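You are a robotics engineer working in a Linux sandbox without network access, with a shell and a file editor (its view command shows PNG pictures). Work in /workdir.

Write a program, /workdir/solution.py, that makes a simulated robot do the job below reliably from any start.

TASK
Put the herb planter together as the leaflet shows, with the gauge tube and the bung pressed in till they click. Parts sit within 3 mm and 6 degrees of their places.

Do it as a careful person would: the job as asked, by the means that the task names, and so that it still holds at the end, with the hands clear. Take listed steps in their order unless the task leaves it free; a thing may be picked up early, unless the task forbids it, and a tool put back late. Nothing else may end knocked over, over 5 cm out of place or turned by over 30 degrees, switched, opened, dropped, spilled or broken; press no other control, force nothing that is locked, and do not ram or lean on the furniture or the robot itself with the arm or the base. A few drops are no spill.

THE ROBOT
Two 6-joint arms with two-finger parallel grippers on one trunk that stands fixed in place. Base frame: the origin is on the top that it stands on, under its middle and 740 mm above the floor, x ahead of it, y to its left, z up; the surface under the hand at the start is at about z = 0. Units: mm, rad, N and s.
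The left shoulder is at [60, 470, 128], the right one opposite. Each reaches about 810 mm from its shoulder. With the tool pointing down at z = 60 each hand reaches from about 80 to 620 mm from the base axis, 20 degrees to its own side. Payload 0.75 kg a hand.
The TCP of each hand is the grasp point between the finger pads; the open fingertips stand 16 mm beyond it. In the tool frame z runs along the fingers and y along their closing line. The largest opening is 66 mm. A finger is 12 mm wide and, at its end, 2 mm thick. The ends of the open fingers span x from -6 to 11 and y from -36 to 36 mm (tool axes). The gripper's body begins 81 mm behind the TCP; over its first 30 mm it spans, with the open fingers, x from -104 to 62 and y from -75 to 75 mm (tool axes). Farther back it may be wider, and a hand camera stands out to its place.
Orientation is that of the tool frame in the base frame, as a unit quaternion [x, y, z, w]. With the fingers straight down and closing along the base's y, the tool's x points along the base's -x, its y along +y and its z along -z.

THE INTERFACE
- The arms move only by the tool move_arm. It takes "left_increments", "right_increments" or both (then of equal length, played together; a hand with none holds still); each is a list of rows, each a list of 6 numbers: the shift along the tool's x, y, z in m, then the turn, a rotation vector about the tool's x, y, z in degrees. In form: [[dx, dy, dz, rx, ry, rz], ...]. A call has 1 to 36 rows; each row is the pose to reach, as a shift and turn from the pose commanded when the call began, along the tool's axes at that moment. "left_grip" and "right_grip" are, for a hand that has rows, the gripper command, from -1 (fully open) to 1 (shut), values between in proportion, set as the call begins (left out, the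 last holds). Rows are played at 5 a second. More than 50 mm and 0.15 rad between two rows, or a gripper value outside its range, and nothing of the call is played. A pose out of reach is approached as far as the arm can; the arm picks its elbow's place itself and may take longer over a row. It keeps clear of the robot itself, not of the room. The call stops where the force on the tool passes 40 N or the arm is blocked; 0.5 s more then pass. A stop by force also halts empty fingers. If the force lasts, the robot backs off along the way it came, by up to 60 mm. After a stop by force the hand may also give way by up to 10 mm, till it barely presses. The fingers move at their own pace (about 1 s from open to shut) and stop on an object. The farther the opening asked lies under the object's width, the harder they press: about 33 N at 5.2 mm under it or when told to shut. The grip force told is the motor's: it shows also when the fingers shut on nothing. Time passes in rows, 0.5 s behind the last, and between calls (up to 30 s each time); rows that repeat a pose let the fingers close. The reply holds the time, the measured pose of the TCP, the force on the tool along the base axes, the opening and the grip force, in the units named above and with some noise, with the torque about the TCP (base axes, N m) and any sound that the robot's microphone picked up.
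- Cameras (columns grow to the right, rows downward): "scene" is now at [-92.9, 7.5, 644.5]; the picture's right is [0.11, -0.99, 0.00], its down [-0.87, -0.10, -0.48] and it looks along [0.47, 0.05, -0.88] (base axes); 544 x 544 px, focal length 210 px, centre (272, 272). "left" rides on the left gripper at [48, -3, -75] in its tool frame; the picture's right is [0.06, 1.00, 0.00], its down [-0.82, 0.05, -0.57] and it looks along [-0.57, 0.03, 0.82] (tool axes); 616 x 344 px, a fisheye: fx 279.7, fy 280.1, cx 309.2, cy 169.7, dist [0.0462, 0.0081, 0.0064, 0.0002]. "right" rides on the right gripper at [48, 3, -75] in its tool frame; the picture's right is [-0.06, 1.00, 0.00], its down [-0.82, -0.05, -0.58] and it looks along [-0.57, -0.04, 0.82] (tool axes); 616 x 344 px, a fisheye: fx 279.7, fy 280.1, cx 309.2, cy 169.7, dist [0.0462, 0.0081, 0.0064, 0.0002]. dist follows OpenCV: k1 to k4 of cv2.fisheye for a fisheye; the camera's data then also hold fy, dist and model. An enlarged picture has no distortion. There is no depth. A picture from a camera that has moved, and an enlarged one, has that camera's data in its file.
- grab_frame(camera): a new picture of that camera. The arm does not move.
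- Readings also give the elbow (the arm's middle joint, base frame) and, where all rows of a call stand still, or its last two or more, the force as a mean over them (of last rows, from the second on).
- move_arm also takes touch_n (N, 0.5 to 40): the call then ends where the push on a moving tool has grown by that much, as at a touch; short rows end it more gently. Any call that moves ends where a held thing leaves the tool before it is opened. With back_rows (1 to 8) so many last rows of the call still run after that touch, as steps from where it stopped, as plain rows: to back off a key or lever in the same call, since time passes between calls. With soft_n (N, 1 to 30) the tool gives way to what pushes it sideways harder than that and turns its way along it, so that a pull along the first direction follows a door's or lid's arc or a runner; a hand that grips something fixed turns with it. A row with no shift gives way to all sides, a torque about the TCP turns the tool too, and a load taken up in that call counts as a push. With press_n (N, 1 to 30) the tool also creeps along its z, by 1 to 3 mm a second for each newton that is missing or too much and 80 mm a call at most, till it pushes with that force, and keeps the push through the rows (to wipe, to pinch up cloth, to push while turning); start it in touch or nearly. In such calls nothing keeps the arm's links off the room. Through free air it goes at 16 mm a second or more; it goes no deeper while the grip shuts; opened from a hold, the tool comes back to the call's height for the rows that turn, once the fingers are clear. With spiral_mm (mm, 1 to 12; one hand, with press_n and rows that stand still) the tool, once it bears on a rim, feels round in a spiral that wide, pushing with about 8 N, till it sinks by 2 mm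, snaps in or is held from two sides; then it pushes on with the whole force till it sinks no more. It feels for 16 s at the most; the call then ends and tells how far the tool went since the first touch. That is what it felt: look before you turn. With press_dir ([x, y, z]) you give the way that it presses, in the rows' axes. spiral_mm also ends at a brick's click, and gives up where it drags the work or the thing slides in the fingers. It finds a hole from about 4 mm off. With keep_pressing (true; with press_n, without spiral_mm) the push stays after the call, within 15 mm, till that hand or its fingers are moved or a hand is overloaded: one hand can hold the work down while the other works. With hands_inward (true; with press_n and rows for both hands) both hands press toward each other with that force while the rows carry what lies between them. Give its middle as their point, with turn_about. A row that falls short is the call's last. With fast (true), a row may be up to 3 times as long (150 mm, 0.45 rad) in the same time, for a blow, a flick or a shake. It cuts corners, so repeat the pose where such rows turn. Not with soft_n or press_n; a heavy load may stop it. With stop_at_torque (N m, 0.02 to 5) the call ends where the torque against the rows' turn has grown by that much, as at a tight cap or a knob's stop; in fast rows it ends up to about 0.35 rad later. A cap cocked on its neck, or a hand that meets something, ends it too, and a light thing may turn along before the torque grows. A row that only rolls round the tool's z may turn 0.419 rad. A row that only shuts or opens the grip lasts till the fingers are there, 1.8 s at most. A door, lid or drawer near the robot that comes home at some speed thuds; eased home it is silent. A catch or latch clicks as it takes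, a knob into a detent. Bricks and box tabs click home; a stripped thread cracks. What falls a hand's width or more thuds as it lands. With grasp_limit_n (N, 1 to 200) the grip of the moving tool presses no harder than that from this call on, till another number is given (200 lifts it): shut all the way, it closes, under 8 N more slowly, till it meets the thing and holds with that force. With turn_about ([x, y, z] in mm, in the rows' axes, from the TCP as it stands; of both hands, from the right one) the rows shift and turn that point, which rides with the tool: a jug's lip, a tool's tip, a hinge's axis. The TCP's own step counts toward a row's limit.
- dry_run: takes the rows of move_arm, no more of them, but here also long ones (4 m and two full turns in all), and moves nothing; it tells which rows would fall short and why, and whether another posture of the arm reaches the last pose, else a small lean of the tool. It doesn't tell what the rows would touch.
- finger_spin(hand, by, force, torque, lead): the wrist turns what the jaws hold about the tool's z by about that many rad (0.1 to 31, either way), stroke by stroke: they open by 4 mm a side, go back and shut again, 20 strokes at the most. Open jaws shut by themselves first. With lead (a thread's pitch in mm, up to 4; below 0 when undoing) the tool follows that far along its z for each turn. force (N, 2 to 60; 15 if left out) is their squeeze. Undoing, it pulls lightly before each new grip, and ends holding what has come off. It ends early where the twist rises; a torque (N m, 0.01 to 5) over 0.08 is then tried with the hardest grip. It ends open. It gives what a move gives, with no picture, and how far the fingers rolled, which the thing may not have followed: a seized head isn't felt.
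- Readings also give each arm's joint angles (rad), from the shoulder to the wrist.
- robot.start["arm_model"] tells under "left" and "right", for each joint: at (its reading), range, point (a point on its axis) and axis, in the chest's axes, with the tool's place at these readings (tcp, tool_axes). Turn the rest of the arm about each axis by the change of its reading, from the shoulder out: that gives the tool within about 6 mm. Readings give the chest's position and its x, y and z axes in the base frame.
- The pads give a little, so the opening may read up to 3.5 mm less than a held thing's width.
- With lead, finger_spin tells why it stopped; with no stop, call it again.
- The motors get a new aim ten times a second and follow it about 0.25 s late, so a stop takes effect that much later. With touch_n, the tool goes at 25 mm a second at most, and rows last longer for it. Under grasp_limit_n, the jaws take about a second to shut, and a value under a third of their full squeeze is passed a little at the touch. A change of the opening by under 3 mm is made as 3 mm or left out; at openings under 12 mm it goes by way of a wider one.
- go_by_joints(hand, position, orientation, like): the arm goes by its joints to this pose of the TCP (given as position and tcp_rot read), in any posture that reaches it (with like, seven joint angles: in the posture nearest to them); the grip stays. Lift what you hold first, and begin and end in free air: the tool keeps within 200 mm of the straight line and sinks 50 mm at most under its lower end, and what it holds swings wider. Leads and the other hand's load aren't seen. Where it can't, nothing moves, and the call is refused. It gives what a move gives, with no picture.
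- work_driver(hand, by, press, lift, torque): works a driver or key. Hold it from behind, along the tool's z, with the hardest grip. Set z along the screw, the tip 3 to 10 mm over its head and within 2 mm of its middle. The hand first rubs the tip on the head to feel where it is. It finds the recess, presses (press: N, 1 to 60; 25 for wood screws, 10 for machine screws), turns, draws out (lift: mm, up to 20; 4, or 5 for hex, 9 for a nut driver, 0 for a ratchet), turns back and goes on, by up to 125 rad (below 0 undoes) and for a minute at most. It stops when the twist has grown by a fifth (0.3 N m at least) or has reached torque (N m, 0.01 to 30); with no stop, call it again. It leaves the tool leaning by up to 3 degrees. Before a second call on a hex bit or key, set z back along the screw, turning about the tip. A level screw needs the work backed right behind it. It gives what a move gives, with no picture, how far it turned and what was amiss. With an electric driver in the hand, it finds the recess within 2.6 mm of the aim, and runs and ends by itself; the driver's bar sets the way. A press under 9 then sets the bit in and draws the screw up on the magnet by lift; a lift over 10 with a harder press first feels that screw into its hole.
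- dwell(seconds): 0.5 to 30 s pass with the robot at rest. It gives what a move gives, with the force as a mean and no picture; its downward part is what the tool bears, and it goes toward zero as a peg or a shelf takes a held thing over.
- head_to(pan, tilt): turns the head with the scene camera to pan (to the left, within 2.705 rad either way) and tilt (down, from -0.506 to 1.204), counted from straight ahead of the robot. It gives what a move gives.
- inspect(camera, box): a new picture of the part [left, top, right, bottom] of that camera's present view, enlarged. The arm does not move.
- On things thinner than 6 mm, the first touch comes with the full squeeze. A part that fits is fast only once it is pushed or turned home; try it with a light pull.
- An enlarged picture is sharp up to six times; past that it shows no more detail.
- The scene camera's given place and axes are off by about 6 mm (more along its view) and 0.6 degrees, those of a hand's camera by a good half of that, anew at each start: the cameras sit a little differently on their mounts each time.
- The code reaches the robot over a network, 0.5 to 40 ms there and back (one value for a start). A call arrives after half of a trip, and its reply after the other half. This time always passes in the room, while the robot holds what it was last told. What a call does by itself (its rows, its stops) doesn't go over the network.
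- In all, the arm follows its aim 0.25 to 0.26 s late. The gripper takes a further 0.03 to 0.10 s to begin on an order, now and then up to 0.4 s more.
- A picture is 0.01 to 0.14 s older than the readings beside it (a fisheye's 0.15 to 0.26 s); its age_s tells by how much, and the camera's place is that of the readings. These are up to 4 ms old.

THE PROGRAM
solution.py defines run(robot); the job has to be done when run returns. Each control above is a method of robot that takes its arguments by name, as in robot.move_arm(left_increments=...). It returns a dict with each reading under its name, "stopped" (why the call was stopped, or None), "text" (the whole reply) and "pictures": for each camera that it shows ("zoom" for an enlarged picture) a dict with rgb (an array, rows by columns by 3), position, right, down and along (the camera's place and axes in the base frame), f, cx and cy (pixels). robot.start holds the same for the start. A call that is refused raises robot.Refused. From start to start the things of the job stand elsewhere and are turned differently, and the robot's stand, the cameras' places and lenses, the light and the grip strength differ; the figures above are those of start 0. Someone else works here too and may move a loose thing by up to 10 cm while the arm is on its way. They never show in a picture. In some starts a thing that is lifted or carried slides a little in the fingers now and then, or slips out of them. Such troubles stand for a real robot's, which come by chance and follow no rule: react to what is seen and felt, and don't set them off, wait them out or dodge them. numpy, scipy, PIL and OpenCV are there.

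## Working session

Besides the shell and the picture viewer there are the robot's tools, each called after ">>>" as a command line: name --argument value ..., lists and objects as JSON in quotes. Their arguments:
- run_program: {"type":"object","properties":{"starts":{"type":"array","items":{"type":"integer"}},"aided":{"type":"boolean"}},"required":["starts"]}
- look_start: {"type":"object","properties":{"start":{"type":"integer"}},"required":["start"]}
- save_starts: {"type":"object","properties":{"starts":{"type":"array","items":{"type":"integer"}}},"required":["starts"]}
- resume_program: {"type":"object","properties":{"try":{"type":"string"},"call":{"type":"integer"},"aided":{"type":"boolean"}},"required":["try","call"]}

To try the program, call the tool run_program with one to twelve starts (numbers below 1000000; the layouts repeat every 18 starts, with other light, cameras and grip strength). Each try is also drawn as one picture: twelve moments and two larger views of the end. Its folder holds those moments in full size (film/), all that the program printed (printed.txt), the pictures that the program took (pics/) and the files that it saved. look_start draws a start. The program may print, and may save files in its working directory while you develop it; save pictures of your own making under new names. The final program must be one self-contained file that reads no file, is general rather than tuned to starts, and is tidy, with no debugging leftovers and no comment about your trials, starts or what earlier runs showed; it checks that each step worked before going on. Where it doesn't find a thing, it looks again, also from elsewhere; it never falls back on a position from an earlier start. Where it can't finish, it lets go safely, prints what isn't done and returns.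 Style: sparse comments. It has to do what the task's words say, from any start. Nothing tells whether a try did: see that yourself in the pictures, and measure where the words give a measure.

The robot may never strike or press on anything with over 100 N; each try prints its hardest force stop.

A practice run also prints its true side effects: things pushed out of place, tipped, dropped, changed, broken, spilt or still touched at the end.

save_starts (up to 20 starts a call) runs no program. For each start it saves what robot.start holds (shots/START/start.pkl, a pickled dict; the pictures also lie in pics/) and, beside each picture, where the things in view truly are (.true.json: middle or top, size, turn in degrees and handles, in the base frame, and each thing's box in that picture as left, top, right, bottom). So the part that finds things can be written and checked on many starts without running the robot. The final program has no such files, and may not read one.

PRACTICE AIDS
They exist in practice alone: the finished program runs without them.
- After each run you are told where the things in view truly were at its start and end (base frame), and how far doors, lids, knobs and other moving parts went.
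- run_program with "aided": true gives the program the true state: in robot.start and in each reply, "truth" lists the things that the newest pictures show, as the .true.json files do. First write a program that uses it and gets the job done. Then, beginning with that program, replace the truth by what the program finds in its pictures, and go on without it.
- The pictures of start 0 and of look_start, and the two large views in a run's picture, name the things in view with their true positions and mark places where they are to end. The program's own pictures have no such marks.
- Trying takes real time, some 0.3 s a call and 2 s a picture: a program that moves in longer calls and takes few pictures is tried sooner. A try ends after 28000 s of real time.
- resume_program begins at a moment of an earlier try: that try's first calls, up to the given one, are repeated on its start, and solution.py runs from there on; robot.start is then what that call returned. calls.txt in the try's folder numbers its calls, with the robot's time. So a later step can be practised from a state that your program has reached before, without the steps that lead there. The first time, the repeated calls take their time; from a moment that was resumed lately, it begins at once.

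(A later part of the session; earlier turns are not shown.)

```bash
cd /workdir && ls -la . dev tmp runs | head -120 && cat dev/a_core.py
```

```text
.:
total 60
drwxr-xr-x  8 agent agent  4096 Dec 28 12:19 .
drwxr-xr-x 22 root  root   4096 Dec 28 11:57 ..
drwxr-xr-x  2 agent agent  4096 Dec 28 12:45 dev
-rw-r--r--  1 agent agent   823 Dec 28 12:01 mont.py
drwxr-xr-x  2 agent agent  4096 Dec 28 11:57 pics
drwxr-xr-x 41 agent agent  4096 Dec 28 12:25 runs
drwxr-xr-x 20 agent agent  4096 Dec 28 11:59 shots
-rw-r--r--  1 agent agent 19663 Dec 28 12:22 solution.py
drwxr-xr-x  3 agent agent  4096 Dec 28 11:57 start0
drwxr-xr-x  2 agent agent  4096 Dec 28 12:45 tmp

dev:
total 140
drwxr-xr-x 2 agent agent  4096 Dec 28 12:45 .
drwxr-xr-x 8 agent agent  4096 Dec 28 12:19 ..
-rw-r--r-- 1 agent agent 15895 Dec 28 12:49 a_core.py
-rw-r--r-- 1 agent agent 20275 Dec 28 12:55 b_vision.py
-rw-r--r-- 1 agent agent  2448 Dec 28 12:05 base0.py
-rw-r--r-- 1 agent agent  1445 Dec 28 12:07 cam0.py
-rw-r--r-- 1 agent agent  4399 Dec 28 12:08 fit0.py
-rw-r--r-- 1 agent agent   701 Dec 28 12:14 kin0.py
-rw-r--r-- 1 agent agent  3544 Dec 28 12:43 off.py
-rw-r--r-- 1 agent agent  1093 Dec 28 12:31 s1.py
-rw-r--r-- 1 agent agent  3211 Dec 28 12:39 s10.py
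-rw-r--r-- 1 agent agent  3460 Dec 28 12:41 s11.py
-rw-r--r-- 1 agent agent  1399 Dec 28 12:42 s12.py
-rw-r--r-- 1 agent agent  1424 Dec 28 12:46 s13.py
-rw-r--r-- 1 agent agent   979 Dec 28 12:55 s14.py
-rw-r--r-- 1 agent agent  1796 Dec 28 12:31 s2.py
-rw-r--r-- 1 agent agent  1222 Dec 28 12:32 s3.py
-rw-r--r-- 1 agent agent  2111 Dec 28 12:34 s4.py
-rw-r--r-- 1 agent agent  2055 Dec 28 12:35 s5.py
-rw-r--r-- 1 agent agent  2147 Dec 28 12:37 s6.py
-rw-r--r-- 1 agent agent   580 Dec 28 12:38 s7.py
-rw-r--r-- 1 agent agent  1516 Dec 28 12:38 s8.py
-rw-r--r-- 1 agent agent  1210 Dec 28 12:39 s9.py
-rw-r--r-- 1 agent agent  1442 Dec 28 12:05 t1.py
-rw-r--r-- 1 agent agent  1311 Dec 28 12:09 t2.py
-rw-r--r-- 1 agent agent  1363 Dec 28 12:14 t3.py
-rw-r--r-- 1 agent agent  3846 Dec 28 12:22 t4.py

runs:
total 164
drwxr-xr-x 41 agent agent 4096 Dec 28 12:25 .
drwxr-xr-x  8 agent agent 4096 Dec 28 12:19 ..
drwxr-xr-x  3 agent agent 4096 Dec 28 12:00 002_start1
drwxr-xr-x  4 agent agent 4096 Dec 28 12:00 003_start0
drwxr-xr-x  4 agent agent 4096 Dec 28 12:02 004_start0
drwxr-xr-x  4 agent agent 4096 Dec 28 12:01 004_start1
drwxr-xr-x  4 agent agent 4096 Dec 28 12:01 004_start2
drwxr-xr-x  4 agent agent 4096 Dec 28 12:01 004_start3
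drwxr-xr-x  4 agent agent 4096 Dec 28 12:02 004_start4
drwxr-xr-x  4 agent agent 4096 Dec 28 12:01 004_start5
drwxr-xr-x  4 agent agent 4096 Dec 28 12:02 004_start6
drwxr-xr-x  4 agent agent 4096 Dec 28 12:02 004_start7
drwxr-xr-x  4 agent agent 4096 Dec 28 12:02 004_start8
drwxr-xr-x  4 agent agent 4096 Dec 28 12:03 005_start1
drwxr-xr-x  4 agent agent 4096 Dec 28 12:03 005_start10
drwxr-xr-x  4 agent agent 4096 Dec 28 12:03 005_start13
drwxr-xr-x  4 agent agent 4096 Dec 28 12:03 005_start2
drwxr-xr-x  4 agent agent 4096 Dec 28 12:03 005_start3
drwxr-xr-x  4 agent agent 4096 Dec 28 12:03 005_start4
drwxr-xr-x  4 agent agent 4096 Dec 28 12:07 006_start9
drwxr-xr-x  4 agent agent 4096 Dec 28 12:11 007_start1
drwxr-xr-x  4 agent agent 4096 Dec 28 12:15 008_start12
drwxr-xr-x  4 agent agent 4096 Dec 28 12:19 009_start18
drwxr-xr-x  4 agent agent 4096 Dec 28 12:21 009_start19
drwxr-xr-x  4 agent agent 4096 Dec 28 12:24 010_start18
drwxr-xr-x  4 agent agent 4096 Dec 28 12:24 010_start20
drwxr-xr-x  4 agent agent 4096 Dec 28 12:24 010_start21
drwxr-xr-x  4 agent agent 4096 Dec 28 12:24 010_start22
drwxr-xr-x  4 agent agent 4096 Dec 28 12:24 010_start23
drwxr-xr-x  4 agent agent 4096 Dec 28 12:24 010_start24
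drwxr-xr-x  4 agent agent 4096 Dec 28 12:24 010_start25
drwxr-xr-x  4 agent agent 4096 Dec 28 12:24 010_start26
drwxr-xr-x  4 agent agent 4096 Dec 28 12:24 010_start27
drwxr-xr-x  4 agent agent 4096 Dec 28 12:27 011_start28
drwxr-xr-x  4 agent agent 4096 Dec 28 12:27 011_start29
drwxr-xr-x  4 agent agent 4096 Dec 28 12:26 011_start30
drwxr-xr-x  4 agent agent 4096 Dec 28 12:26 011_start31
drwxr-xr-x  4 agent agent 4096 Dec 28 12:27 011_start32
drwxr-xr-x  4 agent agent 4096 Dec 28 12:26 011_start33
drwxr-xr-x  4 agent agent 4096 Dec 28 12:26 011_start34
drwxr-xr-x  4 agent agent 4096 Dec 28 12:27 011_start35

tmp:
total 205692
drwxr-xr-x 2 agent agent     4096 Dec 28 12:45 .
drwxr-xr-x 8 agent agent     4096 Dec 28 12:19 ..
-rw-r--r-- 1 agent agent 95108924 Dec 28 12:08 V.pkl
-rw-r--r-- 1 agent agent 95108958 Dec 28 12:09 V2.pkl
-rw-r--r-- 1 agent agent   306933 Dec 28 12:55 a.png
-rw-r--r-- 1 agent agent  1406401 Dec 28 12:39 a18.png
-rw-r--r-- 1 agent agent  1544571 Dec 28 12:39 a27.png
-rw-r--r-- 1 agent agent  1960821 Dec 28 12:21 b.png
-rw-r--r-- 1 agent agent   116963 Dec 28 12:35 ba18.pkl
-rw-r--r-- 1 agent agent   115193 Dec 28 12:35 ba27.pkl
-rw-r--r-- 1 agent agent  1559486 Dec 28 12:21 c.png
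-rw-r--r-- 1 agent agent     4885 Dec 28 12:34 cal0.pkl
-rw-r--r-- 1 agent agent     6325 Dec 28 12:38 cal1.pkl
-rw-r--r-- 1 agent agent  1592337 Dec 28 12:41 cols.pkl
-rw-r--r-- 1 agent agent      930 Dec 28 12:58 o1
-rw-r--r-- 1 agent agent      912 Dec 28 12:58 o2
-rw-r--r-- 1 agent agent   593528 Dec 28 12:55 s18.png
-rw-r--r-- 1 agent agent   744306 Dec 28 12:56 s19.png
-rw-r--r-- 1 agent agent   664066 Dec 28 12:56 s20.png
-rw-r--r-- 1 agent agent   713579 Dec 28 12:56 s21.png
-rw-r--r-- 1 agent agent   617051 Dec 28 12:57 s22.png
-rw-r--r-- 1 agent agent   740437 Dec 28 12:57 s23.png
-rw-r--r-- 1 agent agent   566451 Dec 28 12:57 s24.png
-rw-r--r-- 1 agent agent   693856 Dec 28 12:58 s25.png
-rw-r--r-- 1 agent agent   645553 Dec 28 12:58 s26.png
-rw-r--r-- 1 agent agent   551310 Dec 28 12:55 s27.png
-rw-r--r-- 1 agent agent   563486 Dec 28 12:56 s28.png
-rw-r--r-- 1 agent agent   682464 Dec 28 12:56 s29.png
-rw-r--r-- 1 agent agent   631445 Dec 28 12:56 s30.png
-rw-r--r-- 1 agent agent   565841 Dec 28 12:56 s31.png
"""Assemble the herb planter: float, deck, gauge tube, bung, then the three seedlings."""
import copy

import cv2
import numpy as np
from scipy.optimize import least_squares
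from scipy.spatial import ConvexHull
from scipy.spatial.transform import Rotation

UP = np.array([0.0, 0.0, 1.0])
inv = np.linalg.inv
norm = np.linalg.norm


class Trouble(Exception):
    """A step went wrong; the job goes on from a fresh look."""


# ---------------------------------------------------------------- geometry

def unit(v):
    return v / (norm(v, axis=-1, keepdims=True) + 1e-12)


def spin(axis, angle):
    """Homogeneous turns about x, y or z (axis 0, 1, 2)."""
    angle = np.asarray(angle, float)
    i, j = (axis + 1) % 3, (axis + 2) % 3
    T = np.zeros(angle.shape + (4, 4))
    T[..., axis, axis] = T[..., 3, 3] = 1
    T[..., i, i] = T[..., j, j] = np.cos(angle)
    T[..., j, i] = np.sin(angle)
    T[..., i, j] = -T[..., j, i]
    return T


def shift(v):
    v = np.asarray(v, float)
    T = np.zeros(v.shape[:-1] + (4, 4)) + np.eye(4)
    T[..., :3, 3] = v
    return T


def pose(R, p):
    T = shift(p)
    T[:3, :3] = R
    return T


def twist(x):
    return pose(cv2.Rodrigues(np.array(x[3:], float))[0], x[:3])


def untwist(T):
    return np.r_[T[:3, 3], Rotation.from_matrix(T[:3, :3]).as_rotvec()]


def flat(x, y, yaw, z=0.0):
    return shift([x, y, z]) @ spin(2, yaw)


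def carry(T, points):
    return points @ np.swapaxes(T[..., :3, :3], -1, -2) + T[..., None, :3, 3]


def spot(T, point):
    return T[:3, :3] @ point + T[:3, 3]


def yaw_of(T):
    return np.arctan2(T[1, 0], T[0, 0])


def tilt_of(T):
    return np.degrees(np.arccos(np.clip(T[..., 2, 2], -1, 1)))


def lathe(profile, centre=(0, 0), sides=48):
    a = np.arange(sides) * 2 * np.pi / sides
    return np.vstack([np.c_[centre[0] + r * np.cos(a), centre[1] + r * np.sin(a), np.full(sides, z)]
                      for r, z in profile])


def slab(half_x, half_y, radius, heights, sides=24):
    a = (np.arange(sides) + 0.5) * 2 * np.pi / sides
    x = np.sign(np.cos(a)) * (half_x - radius) + radius * np.cos(a) / np.cos(a[0])
    y = np.sign(np.sin(a)) * (half_y - radius) + radius * np.sin(a) / np.cos(a[0])
    return np.vstack([np.c_[x, y, np.full(sides, z)] for z in heights])


def box(xs, ys, zs):
    return np.array([[x, y, z] for x in xs for y in ys for z in zs], float)


def planes(points):
    return np.unique(ConvexHull(points).equations.round(4), axis=0)


# ---------------------------------------------------------------- shapes

class Shape:
    """Convex blocks that take up room, and convex faces (material, points) that show in pictures."""

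    def __init__(self, blocks, faces=(), profile=None):
        self.blocks = [planes(b) for b in blocks]
        self.faces = list(faces)
        self.profile = profile
        corners = np.vstack(blocks)
        self.low, self.high = corners.min(0), corners.max(0)
        self.middle = (self.low + self.high) / 2
        self.balls = None
        if profile:
            rings = [(np.interp(z, *np.transpose(p)[::-1]), z) for _, p in profile
                     for z in np.linspace(p[0][1], p[-1][1], 2 + int(p[-1][1] - p[0][1]) // 15)]
            self.balls = np.c_[lathe(rings, sides=8), np.zeros(8 * len(rings))]

    def distance(self, points, limit):
        out = np.full(len(points), float(limit), np.float32)
        near = np.flatnonzero(((points > self.low - limit) & (points < self.high + limit)).all(1))
        for block in self.blocks if len(near) else ():
            gaps = block[:, :3].astype(np.float32) @ points[near].T + block[:, 3:].astype(np.float32)
            out[near] = np.minimum(out[near], gaps.max(0))
        return out

    def hides(self, points, eye, margin):
        hidden = np.zeros(len(points), bool)
        for block in self.blocks:
            start = points @ block[:, :3].T + block[:, 3] - margin
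            end = block[:, :3] @ eye + block[:, 3] - margin
            cut = start / np.where(abs(start - end) < 1e-9, 1e-9, start - end)
            enter = np.where(start > 0, np.where(end > 0, 2, cut), 0).max(1)
            leave = np.where((start <= 0) & (end > 0), cut, 1).min(1)
            hidden |= enter < leave
        return hidden


def turned(*profile):
    return Shape([lathe(p, sides=16) for _, p in profile], [(m, lathe(p)) for m, p in profile], profile)


def pot(colour):
    shape = turned((colour, [(18, 0), (23.2, 40)]), (colour, [(27, 40), (27, 52.2)]),
                   ("leaf", [(12, 52.2), (18, 70), (16, 90)]))
    shape.faces.append(("hole", lathe([(23.8, 52.2)])))
    return shape


def board(half_x, half_y):
    return Shape([slab(half_x, half_y, 10, (0, 18), 8)], [("wood", slab(half_x, half_y, 10, z)) for z in ([18], [0, 18])])


def fingers(opening):
    """The two jaws in the tool frame."""
    def jaw(side, sections):
        return np.vstack([box(xs, [side * (opening / 2 + t) for t in ts], [z]) for z, xs, ts in sections])
    tips = [(16, (-1.7, 8.4), (0, 2)), (-25, (-8.5, 15.5), (0, 22))]
    roots = [tips[1], (-50, (-16, 34), (0, 34)), (-80, (-20, 34), (0, 34))]
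    return Shape([jaw(side, part) for side in (-1, 1) for part in (tips, roots)])


POTS = ("cress", "chive", "basil")
PARTS = ("float", "tube", "bung") + POTS
DECK_TOP, DECK_SEAT = 13.0, 54.0
HOLES = {"tube": (105, 20, 11.05), "bung": (105, -22, 9.05),
         "cress": (38, 0, 23.3), "chive": (-27, 0, 23.3), "basil": (-92, 0, 23.3)}
# Where the foot of each part belongs, in the tank's frame.
SEATS = {"deck": (0, 0, DECK_SEAT), "float": (105, 20, 3), "tube": (105, 20, 59), "bung": (105, -22, 58),
         "cress": (38, 0, 27), "chive": (-27, 0, 27), "basil": (-92, 0, 27)}
WELL = [(16.3, 3), (16.3, 25.5)]
SHAPES = {
    "tank": Shape([box((-135, 135), sorted((s * 44, s * 47.5)), (0, 60)) for s in (-1, 1)]
                  + [box(sorted((s * 131.5, s * 135)), (-47.5, 47.5), (0, 60)) for s in (-1, 1)]
                  + [box((-135, 135), (-47.5, 47.5), (0, 3)), lathe(WELL, SEATS["float"], 16)],
                  [("white", slab(135, 47.4, 8.2, (3.7, 59.6))), ("well", lathe(WELL, SEATS["float"]))]),
    "deck": Shape([slab(135, 47.5, 8.5, (0, DECK_TOP), 8)],
                  [("deck", slab(135, 47.5, 8.5, [DECK_TOP]))]
                  + [("hole", lathe([(r, DECK_TOP)], (x, y))) for x, y, r in HOLES.values()]),
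    "float": turned(("white", [(11, 0), (12.45, 2.2), (12.45, 28.8), (11, 30.4)]), ("red", [(2.4, 30.4), (2.4, 72.2)]),
                    ("red", [(5.9, 72.2), (5.9, 84), (3.2, 89)])),
    "tube": turned(("glass", [(9.2, 0), (11, 2), (11, 8.2)]), ("white", [(14.4, 8.2), (14.4, 13.2)]),
                   ("glass", [(11, 13.2), (11, 60.2)]), ("white", [(11.1, 60.2), (11.1, 63.7), (10, 65.1)])),
    "bung": turned(("green", [(7.5, 0), (8.9, 2), (8.9, 9.1)]), ("green", [(12.4, 9.1), (12.4, 21.7), (11.1, 22.9)])),
    "cress": pot("yellow"), "chive": pot("blue"), "basil": pot("orange"),
    "gauge board": board(37.5, 100), "seedling board": board(42.5, 115),
    "leaflet": Shape([np.r_[box((-210, 210), (-97, 97), [0]), box((-210, 210), (-1, 1), [265])]],
                     [("white", np.r_[box((-210, 210), [-96], [1]), box((-210, 210), [0], [265])])]),
    "stand": Shape([lathe([(52, 0), (52, 15)], sides=12),
                    np.r_[lathe([(26, 0)], sides=8), lathe([(26, 560)], (-90, 0), 8)]]
                   + [lathe([(110, 0), (110, 20), (70, 85)], (60, s * 470), 12) for s in (-1, 1)]),
}


def hand_balls(opening):
    """Balls (x, y, z, radius) in the tool frame that cover the gripper, its camera and its bracket."""
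    balls = []
    for z, half, inner, outer in ((15, 3, 0, 2), (11, 4.5, 0, 3.5), (6, 6, 0.5, 5.5), (0, 8, 1, 7.5), (-8, 11, 1.5, 11),
                                  (-18, 15, 2, 15), (-31, 20, 3, 21), (-47, 28, 4, 28), (-64, 27, 4, 28)):
        r = (outer - inner) / 2
        balls += [(0.5 + x, s * (opening / 2 + inner + r), z, r) for s in (-1, 1)
                  for x in np.linspace(r - half, half - r, 3)]
    balls += [(x, y, -94, 19) for x in (-10, 14) for y in np.linspace(-62, 62, 7)]
    balls += [(52, 0, -80, 17), (32, 0, -88, 14), (-30, 0, -115, 24), (-52, 0, -120, 22)]
    balls += [(x, y, z, 16) for x, z in ((-101, -101), (-109, -116), (-82, -112), (-78, -130), (-94, -126))
              for y in (-14, 14)]
    balls += [(0, 0, z, 40) for z in (-130, -165, -200)]
    return np.array(balls, float)


def clearance(world, poses, balls, limit=30.0, table=True):
    """The least gap between the balls, carried to each pose, and the things of the world."""
    points = carry(poses, balls[..., :3]).astype(np.float32)
    radius = np.broadcast_to(balls[..., 3], points.shape[:-1])
    gap = (points[..., 2] - radius).min(-1) if table else np.full(points.shape[:-2], limit)
    for name, T in world.items():
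        local = carry(inv(T).astype(np.float32), points.reshape(-1, 3))
        far = SHAPES[name].distance(local, limit + balls[..., 3].max()).reshape(radius.shape)
        gap = np.minimum(gap, (far - radius).min(-1))
    return np.minimum(gap, limit)


def without(world, *names):
    return {name: T for name, T in world.items() if name not in names}


# ---------------------------------------------------------------- arms

UPPER_ARM, FOREARM, HAND, KINK = 305.9, 300.0, 199.7, 0.1958
JOINT_LOW = np.array([-3.0, -1.7, 0.42, -2.4, 0.3, -2.93])
JOINT_HIGH = np.array([3.0, 1.17, 3.0, 2.4, 2.12, 2.93])
LEVER = np.array([450, 450, 350, 200, 200, 60])
WIDEST = 66.0


class Arm:
    """Joint values are as the motors read them; poses are where the tool truly is."""

    def __init__(self, robot, name):
        self.robot, self.name = robot, name
        start = robot.start
        self.shoulder = np.add(start["chest position"], start["arm_model"][name]["point"][1])
        self.side = np.sign(self.shoulder[1])
        self.offset = np.zeros(6)
        self.lag = np.array([[-2, -12, -8, -4, -4, -3], [2, 9, 6, 4, 4, 3]]) / 1000
        self.take(start)
        self.aim = self.q.copy()
        self.mount = inv(self.read) @ camera_pose(start["pictures"][name])
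        self.mount[:3, 3] = 48, -3 * self.side, -75
        self.rest = self.joints(flat(290, 480 * self.side, 0, 270) @ spin(1, np.pi - 0.15))
        self.reference = None

    def take(self, reply):
        self.reply = reply
        self.read = pose(Rotation.from_quat(reply[self.name + "_tcp_rot"]).as_matrix(), reply[self.name + "_position"])
        self.q = self.solve(self.read)
        self.opening = reply[self.name + "_width"]
        self.force = np.array(reply[self.name + "_contact_force"])

    def links(self, q):
        """Elbow, wrist and tool frames of the ideal arm."""
        base = shift(self.shoulder) @ spin(2, q[..., 0])
        elbow = base @ spin(1, q[..., 1] + KINK) @ shift(UPPER_ARM * UP)
        wrist = elbow @ spin(1, q[..., 2] - KINK) @ shift(FOREARM * UP)
        return elbow, wrist, wrist @ spin(2, q[..., 3]) @ spin(1, q[..., 4]) @ spin(2, q[..., 5]) @ shift(HAND * UP)

    def solve(self, T):
        w = T[..., :3, 3] - HAND * T[..., :3, 2] - self.shoulder
        r, d = np.hypot(w[..., 0], w[..., 1]), norm(w, axis=-1)
        azimuth = np.arctan2(w[..., 1], w[..., 0])
        bend = np.arccos(np.clip((UPPER_ARM ** 2 + d * d - FOREARM ** 2) / (2 * UPPER_ARM * d), -1, 1))
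        upper = np.arctan2(r, w[..., 2]) - bend
        fore = np.arctan2(r - UPPER_ARM * np.sin(upper), w[..., 2] - UPPER_ARM * np.cos(upper))
        M = spin(1, -fore) @ spin(2, -azimuth) @ T
        return np.stack([azimuth, upper - KINK, fore - upper + KINK, np.arctan2(M[..., 1, 2], M[..., 0, 2]),
                         np.arccos(np.clip(M[..., 2, 2], -1, 1)), np.arctan2(M[..., 2, 1], -M[..., 2, 0])], -1)

    def tool(self, q=None):
        return self.links((self.q if q is None else q) + self.offset)[2]

    def joints(self, T):
        return self.solve(T) - self.offset

    def slack(self, T):
        q = self.joints(T)
        return np.minimum(q - JOINT_LOW, JOINT_HIGH - q).min(-1)

    def room(self, world, q, balls, limit=30.0):
        """Clearance of the hand, what it holds and the forearm."""
        _, wrist, tool = self.links(q + self.offset)
        forearm = np.array([(0, 0, z, 42) for z in (-40, -90, -150, -220, -290)], float)
        return np.minimum(clearance(world, tool, balls, limit), clearance(without(world, "stand"), wrist, forearm, limit))

    def play(self, path, opening=None, **options):
        """Command the joint rows of path; returns why they were cut short, or None."""
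        if opening is not None:
            options[self.name + "_grip"] = float(np.clip(1 - 2 * opening / WIDEST, -1, 1))
        for first in range(0, len(path), 36):
            part = np.array(path[first:first + 36])
            steps = [untwist(T) for T in inv(self.links(self.aim)[2]) @ self.links(part)[2]]
            rows = (np.array(steps) * ([0.001] * 3 + [180 / np.pi] * 3)).tolist()
            self.take(self.robot.move_arm(**{self.name + "_increments": rows}, **options))
            text = self.reply["text"]
            if self.reply["stopped"] or "out of reach" in text:
                self.aim = self.q.copy()
                return self.reply["stopped"] or "out of reach"
            self.aim = part[-1]
        return None

    def sweep(self, waypoints, pace=1.0, **options):
        """Go through joint waypoints, easing in and out."""
        points = np.array([self.aim, *waypoints])
        fine = np.vstack([np.linspace(a, b, 30, endpoint=False) for a, b in zip(points, points[1:])] + [points[-1:]])
        T = self.links(fine)[2]
        turn = norm(np.diff(T[:, :3, :3], axis=0), axis=(1, 2)) / np.sqrt(2)
        length = np.r_[0, np.cumsum(np.maximum(norm(np.diff(T[:, :3, 3], axis=0), axis=1) / 44, turn / 0.135) + 1e-9)]
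        count = int(np.ceil(length[-1] / pace)) + 3
        speed = np.minimum(1, np.minimum(np.arange(1, count + 1), np.arange(count, 0, -1)) / 2.5)
        marks = np.cumsum(speed) / speed.sum() * length[-1]
        return self.play(np.transpose([np.interp(marks, length, column) for column in fine.T]), **options)

    def wait(self, rows=2, **options):
        return self.play([self.aim] * rows, **options)


def camera_pose(picture):
    u, _, v = np.linalg.svd(np.c_[picture["right"], picture["down"], picture["along"]])
    return pose(u @ v, picture["position"])


def route(arm, world, goal, balls, want=25.0):
    """Joint waypoints to goal that keep the wanted gap, or as much of it as both ends have."""
    start, rng = arm.q, np.random.default_rng(0)
    ends = arm.room(world, np.array([start, goal]), balls, want)
    t = np.linspace(0, 1, 15)[:, None]
    best, best_cost = None, np.inf
    for spread in (0, 0.1, 0.2, 0.35, 0.5):
        count = 60 if spread else 1
        noise = spread * (rng.normal(size=(count, 1, 6)) * [0.5, 0.5, 0.5, 0.3, 0.5, 0.5] + [0, -0.7, 0, 0, 0, 0])
        vias = start + (goal - start) * rng.uniform([0.05, 0.55], [0.45, 0.95], (count, 2))[..., None] + noise
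        vias = np.clip(vias, np.minimum(JOINT_LOW, start), np.maximum(JOINT_HIGH, start))
        nodes = [np.tile(start, (count, 1)), vias[:, 0], vias[:, 1], np.tile(goal, (count, 1))]
        paths = np.concatenate([a[:, None] + (b - a)[:, None] * t for a, b in zip(nodes, nodes[1:])], 1)
        gone = np.cumsum(norm(np.diff(paths, axis=1, prepend=paths[:, :1]) * LEVER, axis=2), 1)
        need = np.minimum(want, np.minimum(ends[0] - 1 + 0.15 * gone, ends[1] - 1 + 0.15 * (gone[:, -1:] - gone)))
        short = (need - arm.room(world, paths, balls, want)).max(1).clip(0)
        cost = 100 * short + gone[:, -1]
        k = cost.argmin()
        if cost[k] < best_cost:
            best, best_cost, lack = [*vias[k], goal], cost[k], short[k]
        if lack < 1:
            break
    if lack > 0.6 * want:
        raise Trouble(f"no free way for the {arm.name} arm")
    return best
```

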